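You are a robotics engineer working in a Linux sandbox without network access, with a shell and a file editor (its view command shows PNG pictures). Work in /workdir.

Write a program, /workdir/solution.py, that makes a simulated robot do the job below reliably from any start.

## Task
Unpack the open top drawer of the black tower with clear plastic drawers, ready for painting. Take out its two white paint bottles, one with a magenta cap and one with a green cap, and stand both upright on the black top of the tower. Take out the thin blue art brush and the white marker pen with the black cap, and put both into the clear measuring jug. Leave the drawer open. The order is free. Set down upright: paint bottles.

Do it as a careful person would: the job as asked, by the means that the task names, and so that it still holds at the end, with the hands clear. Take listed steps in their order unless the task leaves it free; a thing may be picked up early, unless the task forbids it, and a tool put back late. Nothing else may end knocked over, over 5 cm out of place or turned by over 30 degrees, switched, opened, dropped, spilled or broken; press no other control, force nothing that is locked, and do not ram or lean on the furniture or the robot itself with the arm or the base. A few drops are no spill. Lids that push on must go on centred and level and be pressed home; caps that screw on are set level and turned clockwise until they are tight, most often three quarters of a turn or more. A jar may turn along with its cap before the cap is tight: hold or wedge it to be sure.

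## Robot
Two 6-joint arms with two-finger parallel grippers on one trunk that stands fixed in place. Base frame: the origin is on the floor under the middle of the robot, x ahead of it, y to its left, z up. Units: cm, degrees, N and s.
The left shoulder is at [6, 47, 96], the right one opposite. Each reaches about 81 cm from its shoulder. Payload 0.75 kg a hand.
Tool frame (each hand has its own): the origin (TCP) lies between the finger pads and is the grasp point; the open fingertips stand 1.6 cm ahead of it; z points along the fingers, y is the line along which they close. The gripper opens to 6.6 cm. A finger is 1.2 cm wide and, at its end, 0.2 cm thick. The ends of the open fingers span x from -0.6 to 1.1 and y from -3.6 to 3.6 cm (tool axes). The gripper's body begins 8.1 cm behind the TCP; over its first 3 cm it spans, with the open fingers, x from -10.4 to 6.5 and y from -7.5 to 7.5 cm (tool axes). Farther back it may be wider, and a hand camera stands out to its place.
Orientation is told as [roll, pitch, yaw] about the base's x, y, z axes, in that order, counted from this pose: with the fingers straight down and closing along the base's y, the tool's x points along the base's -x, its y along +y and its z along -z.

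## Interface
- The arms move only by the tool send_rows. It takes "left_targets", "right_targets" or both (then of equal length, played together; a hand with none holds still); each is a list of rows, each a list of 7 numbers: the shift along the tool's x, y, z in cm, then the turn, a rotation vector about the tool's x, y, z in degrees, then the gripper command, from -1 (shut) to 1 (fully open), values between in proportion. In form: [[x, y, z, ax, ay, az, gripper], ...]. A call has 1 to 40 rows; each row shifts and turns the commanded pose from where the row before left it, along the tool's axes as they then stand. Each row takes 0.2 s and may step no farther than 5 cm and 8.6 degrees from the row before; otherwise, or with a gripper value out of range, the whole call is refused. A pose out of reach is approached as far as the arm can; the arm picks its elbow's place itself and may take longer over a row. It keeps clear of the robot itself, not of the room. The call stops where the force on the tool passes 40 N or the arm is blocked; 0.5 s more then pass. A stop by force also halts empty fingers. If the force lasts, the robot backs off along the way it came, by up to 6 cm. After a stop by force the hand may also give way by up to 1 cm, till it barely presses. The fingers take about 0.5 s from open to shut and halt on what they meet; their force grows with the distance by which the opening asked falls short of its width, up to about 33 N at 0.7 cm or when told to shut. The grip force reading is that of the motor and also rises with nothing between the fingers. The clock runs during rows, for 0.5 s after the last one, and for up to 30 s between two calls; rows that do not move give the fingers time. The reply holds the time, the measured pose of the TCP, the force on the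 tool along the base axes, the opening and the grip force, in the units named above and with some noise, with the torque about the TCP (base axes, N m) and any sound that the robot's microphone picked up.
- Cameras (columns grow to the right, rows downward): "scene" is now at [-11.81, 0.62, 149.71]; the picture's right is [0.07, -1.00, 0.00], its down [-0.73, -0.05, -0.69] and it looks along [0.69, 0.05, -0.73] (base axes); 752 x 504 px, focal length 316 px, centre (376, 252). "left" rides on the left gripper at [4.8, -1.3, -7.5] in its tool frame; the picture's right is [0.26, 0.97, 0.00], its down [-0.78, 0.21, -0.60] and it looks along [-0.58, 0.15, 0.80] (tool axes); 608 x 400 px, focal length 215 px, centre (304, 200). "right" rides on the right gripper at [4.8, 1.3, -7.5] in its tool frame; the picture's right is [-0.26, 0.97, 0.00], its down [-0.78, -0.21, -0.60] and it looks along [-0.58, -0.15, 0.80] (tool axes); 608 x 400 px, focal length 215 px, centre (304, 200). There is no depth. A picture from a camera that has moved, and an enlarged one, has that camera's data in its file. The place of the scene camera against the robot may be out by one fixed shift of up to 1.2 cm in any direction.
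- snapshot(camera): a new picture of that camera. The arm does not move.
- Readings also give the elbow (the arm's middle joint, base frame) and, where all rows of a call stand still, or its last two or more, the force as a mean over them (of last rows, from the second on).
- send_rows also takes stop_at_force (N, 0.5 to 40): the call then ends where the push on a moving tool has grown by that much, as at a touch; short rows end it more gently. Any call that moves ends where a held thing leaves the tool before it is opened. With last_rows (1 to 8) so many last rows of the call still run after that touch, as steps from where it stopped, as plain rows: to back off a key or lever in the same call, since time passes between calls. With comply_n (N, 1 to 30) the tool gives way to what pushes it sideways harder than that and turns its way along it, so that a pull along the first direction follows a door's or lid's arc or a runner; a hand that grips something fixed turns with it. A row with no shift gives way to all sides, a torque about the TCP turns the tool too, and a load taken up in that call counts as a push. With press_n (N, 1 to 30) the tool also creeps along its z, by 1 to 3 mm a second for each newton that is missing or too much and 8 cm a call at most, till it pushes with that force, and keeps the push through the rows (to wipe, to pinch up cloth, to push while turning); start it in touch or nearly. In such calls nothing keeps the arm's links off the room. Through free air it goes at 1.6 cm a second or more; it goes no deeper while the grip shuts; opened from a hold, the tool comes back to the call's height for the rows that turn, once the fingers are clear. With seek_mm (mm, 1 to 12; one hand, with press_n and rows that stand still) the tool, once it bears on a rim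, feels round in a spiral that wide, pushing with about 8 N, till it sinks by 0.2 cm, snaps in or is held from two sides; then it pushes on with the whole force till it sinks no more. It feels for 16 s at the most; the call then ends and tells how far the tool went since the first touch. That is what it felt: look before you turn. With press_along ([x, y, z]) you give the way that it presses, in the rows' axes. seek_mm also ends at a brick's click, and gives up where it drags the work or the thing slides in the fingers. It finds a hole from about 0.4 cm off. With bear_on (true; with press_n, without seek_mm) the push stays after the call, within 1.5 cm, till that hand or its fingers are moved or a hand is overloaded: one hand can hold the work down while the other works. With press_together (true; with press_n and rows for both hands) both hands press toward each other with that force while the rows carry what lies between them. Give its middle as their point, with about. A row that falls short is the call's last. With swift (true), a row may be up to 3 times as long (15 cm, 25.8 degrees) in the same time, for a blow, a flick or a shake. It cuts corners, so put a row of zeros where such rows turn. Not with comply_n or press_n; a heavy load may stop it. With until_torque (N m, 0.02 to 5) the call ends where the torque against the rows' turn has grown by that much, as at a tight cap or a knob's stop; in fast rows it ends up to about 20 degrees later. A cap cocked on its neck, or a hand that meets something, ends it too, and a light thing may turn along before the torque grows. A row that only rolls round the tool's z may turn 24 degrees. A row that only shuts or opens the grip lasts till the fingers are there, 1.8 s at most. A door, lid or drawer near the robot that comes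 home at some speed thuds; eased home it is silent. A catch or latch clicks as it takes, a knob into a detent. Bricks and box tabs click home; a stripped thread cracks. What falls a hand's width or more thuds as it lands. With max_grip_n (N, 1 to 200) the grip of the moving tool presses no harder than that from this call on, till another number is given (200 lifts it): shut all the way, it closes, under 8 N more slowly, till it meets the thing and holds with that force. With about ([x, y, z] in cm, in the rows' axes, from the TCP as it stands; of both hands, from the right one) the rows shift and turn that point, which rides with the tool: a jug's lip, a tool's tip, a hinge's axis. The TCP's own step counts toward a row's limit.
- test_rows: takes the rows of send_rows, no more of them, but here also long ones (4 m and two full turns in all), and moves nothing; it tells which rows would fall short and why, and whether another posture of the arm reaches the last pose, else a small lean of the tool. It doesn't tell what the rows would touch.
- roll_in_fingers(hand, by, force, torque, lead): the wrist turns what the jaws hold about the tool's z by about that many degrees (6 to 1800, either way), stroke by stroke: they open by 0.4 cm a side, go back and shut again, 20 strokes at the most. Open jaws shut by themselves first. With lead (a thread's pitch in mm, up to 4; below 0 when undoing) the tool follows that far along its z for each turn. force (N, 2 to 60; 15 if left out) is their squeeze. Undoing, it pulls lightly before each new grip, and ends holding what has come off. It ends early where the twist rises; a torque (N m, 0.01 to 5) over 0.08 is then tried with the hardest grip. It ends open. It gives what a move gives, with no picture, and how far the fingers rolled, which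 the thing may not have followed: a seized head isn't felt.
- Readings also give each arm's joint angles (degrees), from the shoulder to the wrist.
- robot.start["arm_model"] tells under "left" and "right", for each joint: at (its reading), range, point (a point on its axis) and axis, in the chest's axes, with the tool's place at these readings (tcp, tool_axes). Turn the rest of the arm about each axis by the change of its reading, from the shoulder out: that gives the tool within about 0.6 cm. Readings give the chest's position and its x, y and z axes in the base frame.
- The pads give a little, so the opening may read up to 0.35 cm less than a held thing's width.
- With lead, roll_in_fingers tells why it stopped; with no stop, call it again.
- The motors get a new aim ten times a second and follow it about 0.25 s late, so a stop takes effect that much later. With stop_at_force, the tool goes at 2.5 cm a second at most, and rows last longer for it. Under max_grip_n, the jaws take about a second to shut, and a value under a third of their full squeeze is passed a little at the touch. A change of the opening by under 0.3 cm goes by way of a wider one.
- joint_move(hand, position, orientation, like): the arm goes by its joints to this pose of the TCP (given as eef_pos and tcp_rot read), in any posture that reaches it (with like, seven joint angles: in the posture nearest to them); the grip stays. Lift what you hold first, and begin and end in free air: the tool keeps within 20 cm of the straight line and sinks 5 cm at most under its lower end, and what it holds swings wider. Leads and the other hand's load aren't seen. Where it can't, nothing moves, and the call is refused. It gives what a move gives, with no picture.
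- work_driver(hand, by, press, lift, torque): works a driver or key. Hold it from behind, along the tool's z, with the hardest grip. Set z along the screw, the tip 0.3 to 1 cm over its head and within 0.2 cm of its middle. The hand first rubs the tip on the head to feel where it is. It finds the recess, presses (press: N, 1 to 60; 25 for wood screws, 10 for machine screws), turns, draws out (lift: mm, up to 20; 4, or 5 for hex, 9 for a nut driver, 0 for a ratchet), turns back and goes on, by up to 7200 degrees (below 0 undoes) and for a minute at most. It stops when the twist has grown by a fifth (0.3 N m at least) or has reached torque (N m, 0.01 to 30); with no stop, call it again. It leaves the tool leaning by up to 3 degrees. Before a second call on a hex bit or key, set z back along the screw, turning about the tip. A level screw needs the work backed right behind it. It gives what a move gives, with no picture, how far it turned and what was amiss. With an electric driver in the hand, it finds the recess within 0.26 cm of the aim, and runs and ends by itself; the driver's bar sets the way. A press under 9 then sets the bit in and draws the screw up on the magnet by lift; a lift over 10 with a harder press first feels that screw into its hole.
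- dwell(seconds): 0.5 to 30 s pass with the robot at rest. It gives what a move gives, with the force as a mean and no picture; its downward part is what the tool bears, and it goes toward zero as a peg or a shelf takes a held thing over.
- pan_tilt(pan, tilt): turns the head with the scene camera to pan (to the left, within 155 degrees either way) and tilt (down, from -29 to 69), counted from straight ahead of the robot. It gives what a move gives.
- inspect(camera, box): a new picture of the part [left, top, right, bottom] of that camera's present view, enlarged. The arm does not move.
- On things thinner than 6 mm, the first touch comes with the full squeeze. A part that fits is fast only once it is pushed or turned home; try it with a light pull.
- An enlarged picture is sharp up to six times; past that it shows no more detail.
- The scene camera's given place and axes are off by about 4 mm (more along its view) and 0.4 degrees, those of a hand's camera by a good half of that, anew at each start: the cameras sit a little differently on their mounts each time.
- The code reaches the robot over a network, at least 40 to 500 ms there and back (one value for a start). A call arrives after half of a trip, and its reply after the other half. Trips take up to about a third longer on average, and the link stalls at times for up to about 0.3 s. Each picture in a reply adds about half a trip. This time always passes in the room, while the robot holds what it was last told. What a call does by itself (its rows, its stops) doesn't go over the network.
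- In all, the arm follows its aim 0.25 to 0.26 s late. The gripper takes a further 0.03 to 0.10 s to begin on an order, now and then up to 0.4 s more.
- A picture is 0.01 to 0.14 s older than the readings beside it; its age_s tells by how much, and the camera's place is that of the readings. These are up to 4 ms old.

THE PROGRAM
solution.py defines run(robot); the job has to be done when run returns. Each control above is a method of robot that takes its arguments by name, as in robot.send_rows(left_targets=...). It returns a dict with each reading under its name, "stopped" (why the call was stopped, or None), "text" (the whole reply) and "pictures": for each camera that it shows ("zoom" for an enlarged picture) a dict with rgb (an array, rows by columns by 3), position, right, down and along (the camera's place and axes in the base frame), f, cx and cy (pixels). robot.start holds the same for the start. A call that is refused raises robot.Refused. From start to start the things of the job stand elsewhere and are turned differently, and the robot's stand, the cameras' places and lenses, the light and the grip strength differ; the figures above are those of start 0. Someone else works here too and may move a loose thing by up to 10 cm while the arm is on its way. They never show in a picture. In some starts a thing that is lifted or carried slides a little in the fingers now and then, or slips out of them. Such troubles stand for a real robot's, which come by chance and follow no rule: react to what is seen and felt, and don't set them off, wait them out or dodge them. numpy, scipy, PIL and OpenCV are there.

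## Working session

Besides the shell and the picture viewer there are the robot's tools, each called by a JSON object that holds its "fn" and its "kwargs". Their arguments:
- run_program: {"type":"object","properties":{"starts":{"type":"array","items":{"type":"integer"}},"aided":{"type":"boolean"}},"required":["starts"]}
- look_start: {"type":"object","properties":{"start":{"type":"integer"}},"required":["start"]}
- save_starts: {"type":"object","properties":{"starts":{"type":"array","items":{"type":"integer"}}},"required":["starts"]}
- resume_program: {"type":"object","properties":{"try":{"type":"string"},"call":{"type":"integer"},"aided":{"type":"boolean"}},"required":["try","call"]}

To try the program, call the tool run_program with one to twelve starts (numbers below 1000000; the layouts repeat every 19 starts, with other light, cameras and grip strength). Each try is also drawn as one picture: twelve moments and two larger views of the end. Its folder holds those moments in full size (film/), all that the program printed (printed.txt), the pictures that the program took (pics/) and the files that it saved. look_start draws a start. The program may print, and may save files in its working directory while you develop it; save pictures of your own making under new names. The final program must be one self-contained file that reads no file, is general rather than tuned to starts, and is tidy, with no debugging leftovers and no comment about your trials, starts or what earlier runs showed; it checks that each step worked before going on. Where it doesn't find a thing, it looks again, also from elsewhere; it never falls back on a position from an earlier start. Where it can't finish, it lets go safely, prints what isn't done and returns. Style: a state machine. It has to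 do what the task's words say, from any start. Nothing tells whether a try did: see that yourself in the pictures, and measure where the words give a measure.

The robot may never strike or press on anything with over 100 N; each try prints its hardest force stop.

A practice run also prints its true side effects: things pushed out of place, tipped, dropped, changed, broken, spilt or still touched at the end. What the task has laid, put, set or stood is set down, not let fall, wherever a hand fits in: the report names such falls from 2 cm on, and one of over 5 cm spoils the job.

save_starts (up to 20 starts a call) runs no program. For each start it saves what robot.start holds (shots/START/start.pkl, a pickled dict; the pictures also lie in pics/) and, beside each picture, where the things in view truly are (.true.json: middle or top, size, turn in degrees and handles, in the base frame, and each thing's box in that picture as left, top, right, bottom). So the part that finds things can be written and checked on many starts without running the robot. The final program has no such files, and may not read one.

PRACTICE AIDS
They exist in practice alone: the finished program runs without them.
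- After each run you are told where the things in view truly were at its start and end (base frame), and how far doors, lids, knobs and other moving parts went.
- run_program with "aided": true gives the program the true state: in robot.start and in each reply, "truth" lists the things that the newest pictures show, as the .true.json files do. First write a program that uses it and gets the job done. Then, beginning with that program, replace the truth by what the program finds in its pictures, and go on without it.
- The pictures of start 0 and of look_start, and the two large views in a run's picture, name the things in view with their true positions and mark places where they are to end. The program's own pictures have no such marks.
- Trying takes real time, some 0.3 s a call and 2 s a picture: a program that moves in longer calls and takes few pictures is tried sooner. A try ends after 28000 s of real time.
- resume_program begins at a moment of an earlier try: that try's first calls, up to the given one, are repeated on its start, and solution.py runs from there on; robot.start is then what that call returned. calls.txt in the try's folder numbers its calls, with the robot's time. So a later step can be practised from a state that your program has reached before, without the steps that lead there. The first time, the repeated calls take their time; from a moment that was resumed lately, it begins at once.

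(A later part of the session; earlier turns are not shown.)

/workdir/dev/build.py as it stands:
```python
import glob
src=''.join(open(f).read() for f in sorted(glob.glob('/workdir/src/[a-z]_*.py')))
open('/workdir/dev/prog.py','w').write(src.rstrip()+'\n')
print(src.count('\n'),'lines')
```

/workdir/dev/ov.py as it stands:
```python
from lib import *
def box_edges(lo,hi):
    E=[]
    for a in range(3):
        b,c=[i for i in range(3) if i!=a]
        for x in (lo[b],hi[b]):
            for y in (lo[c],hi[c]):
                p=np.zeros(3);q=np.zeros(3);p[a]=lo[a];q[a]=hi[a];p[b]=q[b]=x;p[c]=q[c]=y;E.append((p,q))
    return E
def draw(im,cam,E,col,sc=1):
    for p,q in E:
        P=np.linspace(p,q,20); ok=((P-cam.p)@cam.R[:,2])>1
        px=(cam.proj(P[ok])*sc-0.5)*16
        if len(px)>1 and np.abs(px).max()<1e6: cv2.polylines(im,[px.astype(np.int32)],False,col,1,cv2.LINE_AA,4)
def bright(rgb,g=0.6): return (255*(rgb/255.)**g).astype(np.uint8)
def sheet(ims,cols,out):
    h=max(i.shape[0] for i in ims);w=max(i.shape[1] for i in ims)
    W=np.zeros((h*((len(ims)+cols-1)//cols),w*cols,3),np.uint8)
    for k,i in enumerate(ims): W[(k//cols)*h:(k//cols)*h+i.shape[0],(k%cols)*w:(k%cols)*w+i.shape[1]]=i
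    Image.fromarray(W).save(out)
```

```bash
cd /workdir; cat src/e_hand.py src/f_job.py; cat dev/wrap.py
```

```text
# ---------------------------------------------------------------- moving the hand

class Setback(Exception):
    """A step did not work; the job looks again and goes on from there."""


class Hand:
    """Drives one arm. Friction makes a joint trail its command, so the command leads by as much."""
    LEAD_UP, LEAD_DOWN = np.array([0.1, 0.3, 0.2, 0.2, 0.1, 0]), np.array([-0.1, -1.5, -0.1, -0.2, -0.3, 0])

    def __init__(self, robot, arm):
        self.robot, self.arm, self.reading = robot, arm, robot.start
        self.lead, self.grip = np.zeros(6), 1.0

    @property
    def q(self):
        return self.arm.joints(self.reading)

    @property
    def tool(self):
        return self.arm.tool(self.q)

    @property
    def gap(self):
        return self.reading[self.arm.hand + "_grip_width"]

    def send(self, steps):
        rows = [[*map(float, step), self.grip] for step in steps]
        for first in range(0, len(rows), 40):
            self.reading = self.robot.send_rows(**{self.arm.hand + "_targets": rows[first:first + 40]})
            if self.reading["stopped"] or "out of reach" in self.reading["text"]:
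                self.lead = np.zeros(6)
                raise Setback(self.reading["stopped"] or "out of reach")

    def open(self, gap):
        self.grip = float(np.clip(2 * gap / OPENING - 1, -1, 1))
        self.send(np.zeros((2, 6)))

    def follow(self, path):
        """One row for each set of joint readings after the first, or more where a step is too long."""
        aims = [self.q + self.lead]
        for before, q in zip(path, path[1:]):
            lead = np.where(q > before + 0.06, self.LEAD_UP, np.where(q < before - 0.06, self.LEAD_DOWN, self.lead))
            jump = untwist(inv(self.arm.chain(aims[-1])[1]) @ self.arm.chain(q + lead)[1])
            aims += list(np.linspace(aims[-1], q + lead, int(max(norm(jump[:3]) / 4, norm(jump[3:]) / 7)) + 2)[1:])
            self.lead = lead
        poses = self.arm.chain(np.array(aims))[1]
        self.send(np.vstack([untwist(inv(poses[:-1]) @ poses[1:]), np.zeros((1, 6))]))

    def slide(self, tool, close=0.2, step=0.8):
        """Go there by a short straight way, and again until the readings agree."""
        goal = self.arm.solve(tool)
        if not np.isfinite(goal).all():
            raise Setback("out of reach")
        for _ in range(3):
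            self.follow(between(self.q, goal, step))
            if norm(self.tool[:3, 3] - tool[:3, 3]) < close:
                break

    def sink(self, distance):
        step = np.r_[self.tool[2, :3] * -distance, 0, 0, 0]
        self.send([step])

    def touch_down(self, most):
        """Sink in small steps till the hand stops following; leave it barely touching. True if it touched."""
        height, lag = self.tool[2, 3], 0.0
        for _ in range(int(most / 0.2) + 2):
            self.sink(0.2)
            lag, height = max(lag + 0.17 - (height - self.tool[2, 3]), 0), self.tool[2, 3]
            if lag > 0.3:
                self.sink(-0.3)
                return True
        return False


# ---------------------------------------------------------------- the job

SEEN, SEEN_AGAIN, TRIES = 0.62, 0.64, 6
DRAWER_POINTS = vec(*np.mgrid[13:46:8, -16:17:8], FLOOR_Z).reshape(-1, 3)
TOP_POINTS = vec(*np.mgrid[0:17:8, -16:17:16], TOP_Z).reshape(-1, 3)


class Job:
    """The state machine: each state is a method that returns the next one."""

    def __init__(self, robot):
        self.robot, self.world = robot, None
        self.done, self.tries, self.misses, self.outlooks = set(), dict.fromkeys(KINDS, 0), 0, []
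        self.kind = self.held = None

    def run(self):
        state = self.locate
        for _ in range(400):
            try:
                state = state()
            except (Setback, self.robot.Refused) as trouble:
                print(f"{state.__name__}: {trouble}")
                state = self.recover if self.world else None
            if state is None:
                break
        left = [kind.name for kind in KINDS if kind not in self.done]
        print("Not done: " + ", ".join(left) if left else "All four things are in their places.")

    # ---- looking

    def zoom(self, camera, whole, points):
        """A picture of the part of the camera's view that holds these points."""
        size, pixels = np.array(whole.rgb.shape[1::-1]), whole.project(points)
        low, high = np.clip(pixels.min(0) - 8, 0, size), np.clip(pixels.max(0) + 8, 0, size)
        part = size * np.clip(((high - low) / size).max(), 0.2, 1)
        low = np.clip((low + high - part) / 2, 0, size - part)
        return self.robot.inspect(camera=camera, box=[int(x) for x in (*low, *(low + part))])["pictures"]["zoom"]

    def scene_view(self, low=FLOOR_Z):
        front = self.world.front if low < TOP_Z else 30
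        corners = [(x, y, z) for x, z in ((-20, TOP_Z), (0, 112), (22, 112), (front, RIM_Z), (front, low)) for y in (-20, 20)]
        picture = self.zoom("scene", self.scene, np.array(corners, float))
        view = View(picture, self.scene.pose)
        view.hide_arm(*self.arm.links(self.hand.q), self.hand.gap)
        return view

    def hand_view(self, points=None):
        """A picture of the hand camera, enlarged round these points; it also corrects the arm's errors."""
        arm, q = self.arm, self.hand.q
        if points is None:
            picture = self.robot.snapshot(camera=arm.hand)["pictures"][arm.hand]
        else:
            picture = self.zoom(arm.hand, self.lens, apply(inv(self.hand.tool), points))
        return self.calibrated(picture, q)

    def calibrated(self, picture, q):
        arm = self.arm
        mount = inv(arm.chain(q)[1]) @ camera_pose(picture)
        view = View(picture, arm.tool(q) @ mount)
        view.hide_fingers(arm.tool(q), self.hand.gap)
        arm.doubt = arm.doubt + np.diag(np.repeat([0, 0, 0.1, 0.3, 0.05, 0.3], 3) ** 2)
        calibrate(arm, view, q, mount, self.world.front)
        return view

    def see_jug(self, views):
        score, foot, handles = find_jug(views)
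        if score > 0.55:
            moved = self.world.jug is None or norm(foot - self.world.jug) > 1.5
            self.world.jug = foot
            if moved or self.held is None:
                self.world.handles = handles
        return score > 0.55

    def see(self, kind, views):
        """Where the thing is, or None, and whether that is where it belongs."""
        world, outline = self.world, OUTLINES[kind]

        def in_drawer(p):
            return world.in_drawer(p) < 0

        def on_top(p):
            return world.on_top(p) < 0

        places = [(0.0, False, find_lying(kind, views, FLOOR_Z, in_drawer))]
        if kind.bottle:
            places.append((0.1, False, find_upright(outline, views, FLOOR_Z, in_drawer)))
        if self.tries[kind]:
            places.append((0.0, False, find_lying(kind, views, TOP_Z, on_top)))
            if kind.bottle:
                places.append((0.1, True, find_upright(outline, views, TOP_Z, on_top)))
            elif world.jug is not None:
                places.append((0.1, True, find_in_jug(kind, views, world.jug)))
        bonus, home, (score, foot, axis) = max(places, key=lambda place: place[0] + place[2][0])
        return (Thing(kind, foot, axis), home) if score + bonus > SEEN else (None, False)

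    def spots(self, places):
        """The cost of standing a bottle there: near the edge, near other things, or in the way to the jug."""
        cells = np.round((places[..., :2] + 19) * 2).astype(int)
        cost = 2 * np.exp((np.abs(places[..., :2]).max(-1) - 15) / 1.2) + risk(self.bare[cells[..., 0], cells[..., 1]] - 2.6)
        shoulder = apply(self.arm.base, self.arm.shoulder[:3, 3])
        return cost + 3 * np.exp(-(line_distance(places[..., :2], self.world.jug[:2], shoulder[:2]) / 7) ** 2)

    # ---- moving

    def way_to(self, goal):
        if np.isfinite(goal).all():
            for size in (900, 2500):
                path = plan_path(self.world, self.hand.q, goal, self.hand.gap, self.held, size)
                if path is not None:
                    return even(path, 200)
        raise Setback("no clear way")

    def travel(self, path):
        """Follow the path, the slower the nearer it comes to anything."""
        held = self.held
        room = self.world.clearance(path, self.hand.gap, held and thing_balls(held.kind, held.foot, held.axis), held and held.kind)
        rows = np.r_[0, np.cumsum(norm(np.diff(path, axis=0) * JOINT_LEVER) / np.clip(0.7 * room[1:], 0.9, 2.2 if held else 3))]
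        self.hand.follow(path[np.searchsorted(rows, np.linspace(0, rows[-1], int(rows[-1]) + 2)).clip(max=len(path) - 1)])
        if held and not self.holds():
            raise Setback("the thing has left the fingers")

    def holds(self):
        return self.kind.width[0] < self.hand.gap < self.kind.width[1]

    def let_go(self):
        hand = self.hand
        self.world.things[self.kind], self.held = self.held.moved(hand.tool), None
        hand.open(hand.gap + (2.6 if self.kind.bottle else 1.5))
        hand.send(np.zeros((2, 6)))
        hand.slide(backed(hand.tool, Choice.BACK[-1]), 1.0)

    # ---- states

    def locate(self):
        """Find the tower, and take the arm that is nearer to its drawer."""
        picture, pans = self.robot.start["pictures"]["scene"], [0, -40, 40, -20, 20]
        score, base = find_tower(picture)
        while score < 15:
            if not pans:
                raise Setback("the tower is not in sight")
            self.robot.pan_tilt(pan=pans.pop(0), tilt=48)
            picture = self.robot.snapshot(camera="scene")["pictures"]["scene"]
            score, base = find_tower(picture)
        self.scene = View(picture, base @ camera_pose(picture))
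        close = View(self.zoom("scene", self.scene, tower_edges(self.scene.eye, OPEN_FRONT)[:12].reshape(-1, 3)), self.scene.pose)
        front = find_front(close, OPEN_FRONT)
        x = fit_edges(close, close.segments(), front, view_doubt(close, [0.8, 0.8, 0.6, 0.4, 0.4, 0.4]))[1]
        self.scene.pose = self.scene.pose @ twist(x)
        base = self.scene.pose @ inv(camera_pose(picture))
        self.arm = min((Arm(side, base) for side in ("left", "right")),
                       key=lambda arm: norm(apply(base @ arm.shoulder, np.zeros(3)) - [20, 0, TOP_Z]))
        self.hand, self.world = Hand(self.robot, self.arm), World(self.arm, front)
        self.see_jug([View(close.picture, self.scene.pose)])
        picture = self.robot.start["pictures"][self.arm.hand]
        self.lens = View(picture, inv(self.arm.chain(self.hand.q)[1]) @ camera_pose(picture))
        self.lens.hide_fingers(np.eye(4), OPENING)
        return self.survey

    def survey(self):
        """Look at everything from above the drawer, and choose what comes next."""
        world, points = self.world, np.vstack([DRAWER_POINTS, DRAWER_POINTS[10::2] + 15 * UP, TOP_POINTS])
        self.travel(self.way_to(best_outlook(world, self.lens.pose, self.lens, points, self.hand.q, self.outlooks)))
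        if self.hand.gap < OPENING - 0.3:
            self.hand.open(OPENING)
        views = [self.hand_view(np.vstack([points, TOP_POINTS + 20 * UP])), self.scene_view()]
        world.front = find_front(views[0], world.front)
        missing = set() if self.see_jug(views) else {"jug"}
        self.bare = bare_top(views)
        for kind in KINDS:
            thing, home = self.see(kind, views)
            if thing is None:
                missing.add(kind)
            else:
                world.things[kind] = thing
                (self.done.add if home else self.done.discard)(kind)
        waiting = [kind for kind in KINDS if kind not in self.done and self.tries[kind] < TRIES]
        ready = [kind for kind in waiting if kind not in missing and world.jug is not None]
        if waiting and (waiting[0] in missing or "jug" in missing) and len(self.outlooks) < 3:
            self.outlooks.append(views[0].eye)
            return self.survey
        self.outlooks = []
        if not ready:
            return None
        self.kind = ready[0]
        return self.approach

    def approach(self):
        """Choose a grasp and go to just before it."""
        self.tries[self.kind] += 1
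        self.choice, thing = Choice(self.world, self.kind, self.spots), self.world.things[self.kind]
        self.grasp, cost = self.choice.best_grasp(thing)
        self.detour = None
        if cost > 13 and thing.axis[2] < 0.7:
            first, motion, whole = self.choice.best_detour(thing)
            if whole + 4 < cost:
                self.grasp, self.detour, cost = first, motion, whole
        if cost > 60:
            raise Setback("no grasp with room for the hand")
        tool, gap, _ = (x[0] for x in self.choice.grasps(thing, self.grasp[None]))
        self.hand.open(gap)
        self.travel(self.way_to(self.arm.solve(backed(tool, Choice.BACK[-1]))))
        return self.take_aim

    def take_aim(self):
        """Make sure that the thing is still there, and find it exactly."""
        thing, view = self.world.things[self.kind], self.hand_view()
        score, foot, axis = find_near(thing, [view])
        if score < SEEN_AGAIN:
            del self.world.things[self.kind]
            raise Setback("the thing is not where it was")
        self.world.things[self.kind] = Thing(self.kind, foot, axis)
        return self.take if self.world.things[self.kind].away_from(thing) < 1.5 else self.approach

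    def take(self):
        hand, thing = self.hand, self.world.things[self.kind]
        tool, gap, _ = (x[0] for x in self.choice.grasps(thing, self.grasp[None]))
        hand.slide(backed(tool, 3.0), 0.3)
        if self.kind.bottle:
            hand.slide(tool)
        else:
            hand.slide(shift(0.8 * UP) @ tool, 0.3)
            hand.touch_down(1.4 + gap / 2 * abs(tool[2, 1]))
            if abs(tool[2, 1]) > 0.1:
                hand.open(2 * self.kind.rest + 0.7)
                hand.touch_down(1.0)
        hand.open(0)
        self.taken_at = hand.tool
        if not self.holds():
            hand.open(gap)
            hand.slide(backed(hand.tool, Choice.BACK[-1]), 1.0)
            raise Setback("the fingers have missed")
        held = thing.moved(inv(shift((hand.tool - tool)[:3, 3] * [1, 1, self.kind.bottle]) @ tool))
        self.held = Thing(self.kind, held.foot * [1, 0, 1], unit(held.axis * [1, 0, 1]))
        del self.world.things[self.kind]
        hand.slide(shift(3 * UP) @ hand.tool, 0.8)
        if not self.holds():
            raise Setback("the thing has left the fingers")
        self.put, self.looks = None, 0
        return self.carry if self.detour is None else self.lay_down

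    def put_pose(self):
        return self.choice.puts(self.held.foot, self.held.axis, self.put[None])[0][0]

    def carry(self):
        """Bring the thing over its place, with a halt for a look before the hand gets near the jug."""
        self.put, cost = self.choice.best_put(self.held)
        if cost > 40 or self.looks > 5:
            self.detour = np.eye(4)
            return self.lay_down
        path = self.way_to(self.arm.solve(shift(3.5 * UP) @ self.put_pose()))
        if self.looks == 0:
            ends = apply(self.arm.tool(path), self.held.at(np.array([0, self.kind.length])))
            near = (ends[..., 2].min(1) > TOP_Z) & (self.world.on_top(ends).min(1) < 4)
            path = path[:max(near.argmax(), 1) + 1]
        self.travel(path)
        return self.check_load

    def check_load(self):
        """See how the thing sits in the fingers, and where the jug and the other bottle are now."""
        world, planned = self.world, self.put_pose()
        views = [self.hand_view(), self.scene_view(TOP_Z)]
        self.see_jug(views)
        for kind in self.done & {MAGENTA, GREEN}:
            score, foot, axis = find_upright(OUTLINES[kind], views, TOP_Z, lambda p: world.on_top(p) < 0)
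            if score > SEEN + 0.1:
                world.things[kind] = Thing(kind, foot, axis)
        score, foot, axis = find_held(self.held, self.hand.tool, views)
        if score > SEEN_AGAIN:
            self.held = Thing(self.kind, foot, axis).moved(inv(self.hand.tool))
        self.looks += 1
        change = untwist(inv(planned) @ self.put_pose())
        cost = self.choice.put_cost(self.held.foot, self.held.axis, self.put[None])[0]
        there = self.looks > 1 and norm(change[:3]) < 2.5 and norm(change[3:]) < 12 and cost < 20
        return self.set_down if there else self.carry

    def set_down(self):
        hand, tool = self.hand, self.put_pose()
        hand.slide(shift(3.0 * UP) @ tool, 0.4)
        if self.kind.bottle:
            hand.slide(shift(1.0 * UP) @ tool, 0.4)
            if not hand.touch_down(2.5):
                raise Setback("the bottle has not met the top")
        else:
            hand.slide(tool, 0.3, 0.5)
        self.let_go()
        return self.survey

    def lay_down(self):
        """Set the thing down in the drawer: for a better grasp, or because it cannot be put away."""
        tool = self.detour @ self.taken_at
        self.travel(self.way_to(self.arm.solve(shift(3 * UP) @ tool)))
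        self.hand.slide(shift(0.8 * UP) @ tool, 0.3)
        self.hand.touch_down(2.0)
        self.let_go()
        return self.survey

    def recover(self):
        """After a setback: go on with what is still held, or else look again."""
        self.misses += 1
        if self.held is not None and self.holds():
            self.looks += 1
            return self.carry if self.looks < 9 else None
        self.held = None
        return self.survey if self.misses < 25 else None


def run(robot):
    Job(robot).run()
"""Development wrapper: logs calls, states, detections and views."""
import os; os.environ['OMP_NUM_THREADS']='1'
import pickle,time,functools,numpy as np,prog
from lib import Rec
np.set_printoptions(precision=2,suppress=True,linewidth=200)
def go(robot,entry=None):
    robot=Rec(robot); out=open('trace.txt','w'); ev=open('events.pkl','wb'); views=[]
    def say(*a): print(f'[{robot._n}]',*a,file=out,flush=True)
    def event(*a): pickle.dump((robot._n,)+a,ev); ev.flush()
    J=prog.Job; job=J(robot); prog.print=lambda *a:(print(*a),say('PRINT',*a))
    def vid(v):
        if not hasattr(v,'n'):
            v.n=len(views); views.append(1); event('view',v.n,v.pose,np.packbits(v.open),getattr(v,'call',None))
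        return v.n
    oi=prog.View.__init__
    def init(s,*a): oi(s,*a); s.call=robot._n
    prog.View.__init__=init
    def state(name):
        f=getattr(J,name)
        @functools.wraps(f)
        def g(s):
            t=time.process_time(); say('==',name,s.kind and s.kind.name)
            try: return f(s)
            finally:
                if s.world:
                    event('state',name,s.kind and s.kind.name,{k.name:(t.foot,t.axis) for k,t in s.world.things.items()},s.world.jug,s.world.handles,s.held and (s.held.foot,s.held.axis),s.hand.tool,s.arm.errors,s.arm.base)
                    say('   end',name,'tcp',s.hand.tool[:3,3],'q',s.hand.q,'gap',s.hand.gap,'front',s.world.front,'cpu %.1f'%(time.process_time()-t),*(['held',s.held.foot,s.held.axis] if s.held else []))
        setattr(J,name,g)
    for n in [n for n in 'locate survey approach take_aim take carry check_load set_down lay_down recover give_up finish withdraw'.split() if hasattr(J,n)]: state(n)
    def finder(name):
        f=getattr(prog,name)
        def g(*a,**k):
            r=f(*a,**k); vs=[x for x in a if isinstance(x,list) and x and isinstance(x[0],prog.View)][0]
            k0=a[0]; nm=getattr(getattr(k0,'kind',k0),'name',None) or ([k.name for k,o in prog.OUTLINES.items() if o is k0]+['jug'])[0]
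            ids=[vid(v) for v in vs]; gr=[x for x in a if isinstance(x,float)]
            if not(name=='find_upright' and nm=='jug'):
                say('  ',name,nm[:7],*gr,ids,'%.2f'%r[0],*r[1:]); event('find',name,nm,ids,r,gr)
            return r
        setattr(prog,name,g)
    for n in 'find_upright find_lying find_near find_held find_in_jug find_jug'.split(): finder(n)
    oc=prog.calibrate
    def cal(arm,view,q,*a):
        b=arm.tool(q); r=oc(arm,view,q,*a); say('   calibrate %.1f'%r[0],prog.untwist(prog.inv(b)@arm.tool(q))); return r
    prog.calibrate=cal
    for n in ('best_grasp','best_put','best_detour'):
        def mk(n,f):
            def g(s,*a): r=f(s,*a); say('  ',n,r[0],'cost %.1f'%r[-1]); return r
            return g
        setattr(prog.Choice,n,mk(n,getattr(prog.Choice,n)))
    of=prog.Hand.follow
    def fol(s,path):
        try: of(s,path)
        finally: event('follow',path[0],path[-1],s.q,s.lead,job.held is not None and job.kind.bottle,len(path))
    prog.Hand.follow=fol
    ot=prog.Hand.touch_down
    def td(s,*a):
        z=s.tool[2,3]; r=ot(s,*a); say('   touch',r,'from %.2f to %.2f'%(z,s.tool[2,3]),'tips %.2f'%prog.apply(s.tool,np.array([[x,y*(s.gap/2+.2),1.6] for x in(-.2,.5) for y in (-1,1)]))[:,2].min(),*(['foot',prog.apply(s.tool,job.held.foot)] if job.held else [])); return r
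    prog.Hand.touch_down=td
    job.run()
```

```bash
cd /workdir; cat dev/tru.py dev/dv.py; cat dev/t_det.py; ls dev; ls runs/008_start0 runs/008_start0/pics | head -60
```

```text
import json,numpy as np
from prog import *
def base_of(start):
    o,a=((55,-48.3,0),90) if start%19==1 else ((66,-2.3,0),135)
    return inv(shift(o)@turn(Z,a))
def from_truth(L,B):
    out={};jug=None
    for t in L:
        if 'centre' not in t: continue
        c=apply(B,np.array(t['centre'],float)); d=B[:3,:3]@polar(1,t['yaw']); n=t['name']
        if 'bottle' in n and t['tilt']<30:
            k=MAGENTA if 'magenta' in n else GREEN; out[k]=Thing(k,c-7.4*UP,UP)
        elif 'brush' in n: out[BRUSH]=Thing(BRUSH,c-11.25*d-0.05*UP,d)
        elif 'marker' in n:
            d=np.cross(UP,d); out[MARKER]=Thing(MARKER,c-5.95*d,d)
        elif 'jug' in n: jug=(np.r_[(c-1.5*d)[:2],88.],np.degrees(np.arctan2(d[1],d[0])))
    return out,jug
def layout(s):
    L=sum([json.load(open(f'/workdir/shots/{s%19}/pics/000_{c}.true.json'))['things'] for c in ('scene','left','right')],[])
    return from_truth(L,base_of(s))
from tru import *
import pickle,glob,time,sys
from PIL import Image
from lib import loadpic,readlog
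from ov import bright,sheet
np.set_printoptions(precision=2,suppress=True,linewidth=190)
def draw(im,view,E,col):
    for p,q in E:
        P=np.linspace(p,q,20); ok=((P-view.eye)@view.pose[:3,2])>1
        px=view.project(P[ok])*16
        if len(px)>1 and np.abs(px).max()<1e6: cv2.polylines(im,[px.astype(np.int32)],False,col,1,cv2.LINE_AA,4)
def draw_thing(im,view,outline,foot,axis,col):
    pairs = np.concatenate([part[2] for part in outline]); ray = unit(foot + pairs[:, 0, 0].mean() * axis - view.eye)
    side = unit(np.cross(axis, ray)); over = np.cross(side, axis) * -np.sign(ray@axis)
    for p in view.project(foot+pairs[:,1]@np.array([axis,side,over])):
        if np.abs(p).max()<9999: cv2.circle(im,tuple(np.round(p).astype(int)),1,col,-1)
from dv import *
from edges import hand_pics
def test(v,s):
    T,(jug,h)=layout(s); w=World(None,47.2); im=bright(v.rgb,.8); im[v.open==0]//=2; out=''; t=time.time()
    for k in KINDS:
        ok=lambda p:w.in_drawer(p)<0
        sc,f,a=find_upright(OUTLINES[k],[v],FLOOR_Z,ok) if k.bottle else find_lying(k,[v],FLOOR_Z,ok)
        if f is None: continue
        e=Thing(k,f,a).middle()-T[k].middle(); out+='%s %.2f (%5.2f %5.2f) '%(k.name[:3],sc,*e[:2])
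        if k.bottle: out+='[%.2f] '%find_lying(k,[v],FLOOR_Z,ok)[0]
        else: out+='%4.0f '%np.degrees(np.arccos(a@T[k].axis))
        if sc>.3: draw_thing(im,v,OUTLINES[k],f,a,(255,255,0))
    sc,f,fit=find_jug([v]); out+='jug %.2f (%5.2f %5.2f) h %d/%d %.2f'%(sc,*(f-jug)[:2],fit.argmax()*2,h%360,fit.max())
    if sc>.3: draw_thing(im,v,JUG_OUTLINE,f,UP,(255,0,0))
    print(out,round(time.time()-t,1)); return im
ims=[]
for run,s in (('003_start0',0),('004_start1',1)):
    _,B=find_tower(loadpic(f'../runs/{run}/pics/003_scene.png'))
    p=loadpic(f'../runs/{run}/pics/004_zoom.png'); v=View(p,B@camera_pose(p))
    sc,x,_=fit_edges(v,v.segments(),47.2,view_doubt(v,[.7,.7,.5,.4,.4,.4])); v.pose=v.pose@twist(x); print(sc,x)
    ims.append(test(v,s)[:400,:608])
for run in ('006_start0','006_start19'):
    arm=Arm('left',base_of(0))
    for n,(f,r) in enumerate(hand_pics(run)):
        pic=loadpic(f); q=arm.joints(r); cam=camera_pose(pic); mount=inv(arm.chain(q)[1])@cam
        v=View(pic,arm.tool(q)@mount); v.hide_fingers(arm.tool(q),r['left_grip_width'])
        arm.doubt+=np.diag(np.repeat([0,0,.1,.3,.05,.3],3)**2)
        calibrate(arm,v,q,mount,47.2); im=test(v,0)
        if n in (0,1,3,4,10): ims.append(im)
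sheet(ims,3,'../v/a.png')
__pycache__
ba.npy
ba.py
ba2.py
build.py
dv.py
edges.py
lib.py
o2.py
ov.py
prof.py
prog.py
t1.py
t2.py
t_cal.py
t_det.py
t_plan.py
t_tower.py
tru.py
wrap.py
runs/008_start0:
calls.txt
events.pkl
film
film.png
log.pkl
pics
printed.txt
solution.py
trace.txt

runs/008_start0/pics:
000_left.json
000_left.png
000_right.json
000_right.png
000_scene.json
000_scene.png
001_zoom.json
001_zoom.png
004_zoom.json
004_zoom.png
005_zoom.json
005_zoom.png
009_left.json
009_left.png
021_left.json
021_left.png
022_zoom.json
022_zoom.png
025_left.json
025_left.png
026_zoom.json
026_zoom.png
028_left.json
028_left.png
029_zoom.json
029_zoom.png
032_left.json
032_left.png
033_zoom.json
033_zoom.png
055_zoom.json
055_zoom.png
056_zoom.json
056_zoom.png
061_left.json
061_left.png
069_left.json
069_left.png
070_zoom.json
070_zoom.png
073_left.json
073_left.png
074_zoom.json
074_zoom.png
076_left.json
076_left.png
077_zoom.json
077_zoom.png
```

```bash
cd /workdir; sed -i 's/world.front = find_front(views\[0\], world.front)/world.front = find_front(views[1], world.front)/' src/f_job.py; cd dev; python3 build.py; cat lib.py | head -60
```

```text
1326 lines
import json, pickle, numpy as np, cv2
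from scipy.spatial.transform import Rotation as Rot
from PIL import Image
R0=np.diag([-1.,1,-1])
def rpy2R(r): return Rot.from_euler('xyz',r,degrees=True).as_matrix()@R0
def R2rpy(R): return Rot.from_matrix(R@R0).as_euler('xyz',degrees=True)
def loadpic(p):
    d=json.load(open(p[:-4]+'.json')); d['rgb']=np.array(Image.open(p).convert('RGB')); return d
class Cam:
    def __init__(s,d):
        s.p=np.array(d['position'],float); M=np.array([d['right'],d['down'],d['along']],float).T
        u,_,vt=np.linalg.svd(M); s.R=u@vt; s.f=d['f']; s.c=np.array([d['cx'],d['cy']],float); s.rgb=d.get('rgb')
    def proj(s,P):
        q=(np.asarray(P,float)-s.p)@s.R
        return q[...,:2]/q[...,2:]*s.f+s.c
    def ray(s,px):
        px=np.asarray(px,float); d=np.concatenate([(px-s.c)/s.f,np.ones(px.shape[:-1]+(1,))],-1)@s.R.T
        return d/np.linalg.norm(d,axis=-1,keepdims=True)
    def atz(s,px,z):
        d=s.ray(px); return s.p+d*((z-s.p[2])/d[...,2])[...,None]
    def moved(s,x):
        import copy; c=copy.copy(s); c.p=s.p+x[:3]; c.R=Rot.from_rotvec(np.radians(x[3:6])).as_matrix()@s.R; return c
def tower(start):
    o,a=(np.array([55,-48.3,0]),90) if start%19==1 else (np.array([66,-2.3,0]),135)
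    R=Rot.from_euler('z',a,degrees=True).as_matrix()
    return o,R
def in_tower(cam,start):
    import copy; o,R=tower(start); c=copy.copy(cam); c.p=R.T@(cam.p-o); c.R=R.T@cam.R; return c
def Rx(a): return Rot.from_euler('x',a,degrees=True).as_matrix()
def Ry(a): return Rot.from_euler('y',a,degrees=True).as_matrix()
def Rz(a): return Rot.from_euler('z',a,degrees=True).as_matrix()
TOOL=np.array([[0,0,1],[0,1,0],[-1,0,0.]])
SH={'left':np.array([6,47,96.]),'right':np.array([6,-47,96.])}
SG={'left':np.array([-1,1,1,-1,1,-1.]),'right':np.ones(6)}
LO=np.array([-175,-104,2,-175,-105,-175.]);HI=np.array([175,70,178,175,126,175.])
def q_of(r,hand): return np.array(r[hand+'_joint angles'])[[0,1,3,4,5,6]]*SG[hand]
def fk(hand,q):
    R1=Rz(q[0]); e=SH[hand]+R1@Ry(q[1])@np.array([5.955,0,30]); R3=R1@Ry(q[1]+q[2]-90); w=e+30*R3[:,0]
    R=R3@Rx(q[3])@Ry(q[4])@Rx(q[5])@TOOL
    return w+20*R[:,2],R,e,w
def ik(hand,p,R):
    w=p-20*R[:,2]-SH[hand]; a=np.degrees(np.arctan2(w[1],w[0])); r=np.hypot(w[0],w[1]); d=np.hypot(r,w[2]); L=np.hypot(5.955,30)
    if d>L+30: return None
    up=np.degrees(np.arctan2(w[2],r)+np.arccos((L*L+d*d-900)/(2*L*d)))
    fo=np.degrees(np.arctan2(w[2],r)-np.arccos((900+d*d-L*L)/(60*d)))
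    q2=90-up-np.degrees(np.arctan2(5.955,30)); q4=-fo-q2+90
    e=Rot.from_matrix((Rz(a)@Ry(-fo)).T@R@TOOL.T).as_euler('XYX',degrees=True)
    q=np.array([a,q2,q4,*e])
    return q if (q>LO).all() and (q<HI).all() else None
def rows_to(p0,R0_,p1,R1,g,ds=3.,da=7.):
    rv=Rot.from_matrix(R0_.T@R1).as_rotvec(degrees=True)
    n=int(max(1,np.ceil(np.linalg.norm(p1-p0)/ds),np.ceil(np.linalg.norm(rv)/da)))
    out=[];R=R0_
    for i in range(n):
        out.append([*(R.T@(p1-p0)/n),*(rv/n),g]); R=R@Rot.from_rotvec(rv/n,degrees=True).as_matrix()
    return [[float(x) for x in r] for r in out]
def pose(r,hand): return np.array(r[hand+'_eef_pos']),rpy2R(r[hand+'_tcp_rot'])
class Rec:
    """Records every call and reply (without pixels) in log.pkl."""
    def __init__(s,robot):
```

{"fn": "run_program", "kwargs": {"starts": [1,2,3,4], "aided": true}}

```text
start 1: the program ran to its end; ended at 485 s after 209 calls; force stops 1, the hardest at 46 N; side effects: paint green tipped; cup spare tipped; cup spare was pushed out of place; picture: runs/009_start1/film.png
truly, at the start (base frame, cm): magenta paint bottle middle [44.2, -28.7, 73.9], turned -67.0 degrees; plastic drawer tower top top [55.0, -48.3, 88.0], turned -180.0 degrees; sea green paint bottle middle [63.0, -22.3, 73.9], turned -117.0 degrees; art brush middle [55.5, -19.8, 67.0], turned 90.0 degrees; measuring jug middle [47.1, -41.8, 95.2], turned 9.0 degrees; marker pen middle [49.1, -10.0, 67.5], turned 90.0 degrees; lid middle [44.2, -28.7, 80.8], turned -67.0 degrees
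truly, at the end (base frame, cm): magenta paint bottle middle [65.5, -44.7, 95.4], turned 88.0 degrees; plastic drawer tower top top [55.0, -48.3, 88.0], turned -180.0 degrees; sea green paint bottle middle [52.1, -63.7, 90.6], turned -121.0 degrees; art brush middle [47.4, -42.7, 97.7], turned -16.0 degrees; measuring jug middle [47.1, -41.8, 95.2], turned 8.0 degrees; marker pen middle [46.0, -40.5, 94.1], turned -34.0 degrees; marker cap middle [46.9, -38.4, 98.6], turned -34.0 degrees; tower's top drawer middle [55.0, -19.2, 72.9], slid to 28.22 (shut 0.0, open 30.4)
truly, parts that move: tower's top drawer slides from 0 (shut) to 304 (open) mm: 280 at the start, 280 to 282.2 on the way, 282.2 at the end; tower's second drawer slides from 0 (shut) to 304 (open) mm: 0 at the start, 0 to 0 on the way, 0 at the end
take_aim: the thing is not where it was
take_aim: the thing is not where it was
approach: no grasp with room for the hand
approach: stopped in row 37 (right hand): the force on the tool passed its limit at 46 N (the readings are from after the stop); the commanded pose is now the measured one
take_aim: the thing is not where it was
approach: no grasp with room for the hand
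approach: no grasp with room for the hand
approach: no grasp with room for the hand
Not done: green paint bottle

start 2: the program ran to its end; ended at 495 s after 190 calls; force stops 1, the hardest at 40 N; side effects: none; picture: runs/009_start2/film.png
truly, at the start (base frame, cm): magenta paint bottle middle [42.9, 5.9, 73.9], turned -29.0 degrees; plastic drawer tower top top [66.0, -2.3, 88.0], turned -135.0 degrees; sea green paint bottle middle [42.4, 35.3, 73.9], turned 2.0 degrees; art brush middle [54.0, 14.2, 67.0], turned 108.0 degrees; measuring jug middle [50.4, 0.2, 95.2], turned -121.0 degrees; marker pen middle [34.7, 20.5, 67.5], turned 135.0 degrees; lid middle [42.4, 35.3, 80.8], turned 2.0 degrees
truly, at the end (base frame, cm): magenta paint bottle middle [65.9, 11.4, 95.4], turned -18.0 degrees; sea green paint bottle middle [65.4, 19.1, 95.4], turned -155.0 degrees; art brush middle [52.4, 0.6, 97.7], turned -25.0 degrees; measuring jug middle [50.2, 0.3, 95.2], turned -118.0 degrees; marker pen middle [51.8, 0.4, 94.8], turned 22.0 degrees; marker cap middle [49.9, 2.6, 90.6], turned 22.0 degrees; lid middle [65.4, 19.1, 102.2], turned -155.0 degrees; lid middle [65.9, 11.4, 102.2], turned -18.0 degrees; tower's top drawer middle [45.5, 18.2, 72.9], slid to 28.19 (shut 0.0, open 30.4)
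truly, parts that move: tower's top drawer slides from 0 (shut) to 304 (open) mm: 280 at the start, 280 to 282.7 on the way, 281.9 at the end; tower's second drawer slides from 0 (shut) to 304 (open) mm: 0 at the start, 0 to 0 on the way, 0 at the end
take_aim: the thing is not where it was
take_aim: the thing is not where it was
take_aim: the thing is not where it was
set_down: stopped in row 6 (left hand): the force on the tool passed its limit at 40 N (the readings are from after the stop); the commanded pose is now the measured one
approach: no grasp with room for the hand
approach: no grasp with room for the hand
approach: no grasp with room for the hand
approach: no grasp with room for the hand
approach: no grasp with room for the hand
Not done: marker pen

start 3: the program ran to its end; ended at 391 s after 145 calls; force stops 0; side effects: none; picture: runs/009_start3/film.png
truly, at the start (base frame, cm): magenta paint bottle middle [37.5, 12.2, 73.9], turned 127.0 degrees; plastic drawer tower top top [66.0, -2.3, 88.0], turned -135.0 degrees; sea green paint bottle middle [44.0, 35.8, 73.9], turned 176.0 degrees; art brush middle [53.3, 16.5, 67.0], turned -13.0 degrees; measuring jug middle [56.9, 4.3, 95.2], turned -139.0 degrees; marker pen middle [34.7, 20.5, 67.5], turned 135.0 degrees; lid middle [37.5, 12.2, 80.8], turned 127.0 degrees
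truly, at the end (base frame, cm): magenta paint bottle middle [64.3, 15.9, 95.4], turned -167.0 degrees; plastic drawer tower top top [66.0, -2.3, 88.0], turned -135.0 degrees; sea green paint bottle middle [43.8, 36.0, 73.9], turned 176.0 degrees; art brush middle [56.5, 3.7, 97.7], turned 73.0 degrees; measuring jug middle [56.9, 4.3, 95.2], turned -139.0 degrees; marker pen middle [58.9, 3.0, 95.3], turned -30.0 degrees; lid middle [64.3, 15.9, 102.2], turned -167.0 degrees; lid middle [43.8, 36.0, 80.8], turned 176.0 degrees; marker cap middle [57.8, 4.8, 90.6], turned -30.0 degrees; tower's top drawer middle [45.3, 18.3, 72.9], slid to 28.38 (shut 0.0, open 30.4)
truly, parts that move: tower's top drawer slides from 0 (shut) to 304 (open) mm: 280 at the start, 280 to 285.3 on the way, 283.8 at the end; tower's second drawer slides from 0 (shut) to 304 (open) mm: 0 at the start, 0 to 0 on the way, 0 at the end
take_aim: the thing is not where it was
take_aim: the thing is not where it was
take_aim: the thing is not where it was
take_aim: the thing is not where it was
take_aim: the thing is not where it was
take_aim: the thing is not where it was
Not done: green paint bottle

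start 4: the program ran to its end; ended at 421 s after 205 calls; force stops 3, the hardest at 40 N; side effects: none; picture: runs/009_start4/film.png
truly, at the start (base frame, cm): magenta paint bottle middle [24.7, 18.5, 73.9], turned 21.0 degrees; plastic drawer tower top top [66.0, -2.3, 88.0], turned -135.0 degrees; sea green paint bottle middle [57.6, 22.3, 73.9], turned 57.0 degrees; art brush middle [47.3, 12.0, 67.0], turned 122.0 degrees; measuring jug middle [61.9, 13.2, 95.2], turned -141.0 degrees; marker pen middle [34.7, 20.5, 67.5], turned 135.0 degrees; lid middle [24.7, 18.5, 80.8], turned 21.0 degrees
truly, at the end (base frame, cm): magenta paint bottle middle [52.8, -2.6, 95.4], turned 175.0 degrees; sea green paint bottle middle [45.9, -2.3, 95.4], turned 69.0 degrees; art brush middle [65.0, 14.5, 97.8], turned -6.0 degrees; measuring jug middle [61.9, 13.2, 95.2], turned -141.0 degrees; marker pen middle [65.9, 12.4, 95.5], turned 62.0 degrees; marker cap middle [64.9, 13.0, 90.5], turned 62.0 degrees; lid middle [45.9, -2.3, 102.2], turned 69.0 degrees; tower's top drawer middle [45.7, 17.9, 72.9], slid to 27.86 (shut 0.0, open 30.4); lid middle [52.8, -2.6, 102.2], turned 175.0 degrees
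truly, parts that move: tower's top drawer slides from 0 (shut) to 304 (open) mm: 280 at the start, 275.5 to 281.5 on the way, 278.6 at the end; tower's second drawer slides from 0 (shut) to 304 (open) mm: 0 at the start, 0 to 0 on the way, 0 at the end
take_aim: the thing is not where it was
take_aim: the thing is not where it was
set_down: stopped in row 3 (left hand): the force on the tool passed its limit at 40 N (the readings are from after the stop); the commanded pose is now the measured one
set_down: stopped in row 6 (left hand): the force on the tool passed its limit at 40 N (the readings are from after the stop); the commanded pose is now the measured one
carry: stopped in row 3 (left hand): the force on the tool passed its limit at 40 N (the readings are from after the stop); the commanded pose is now the measured one
All four things are in their places.
```

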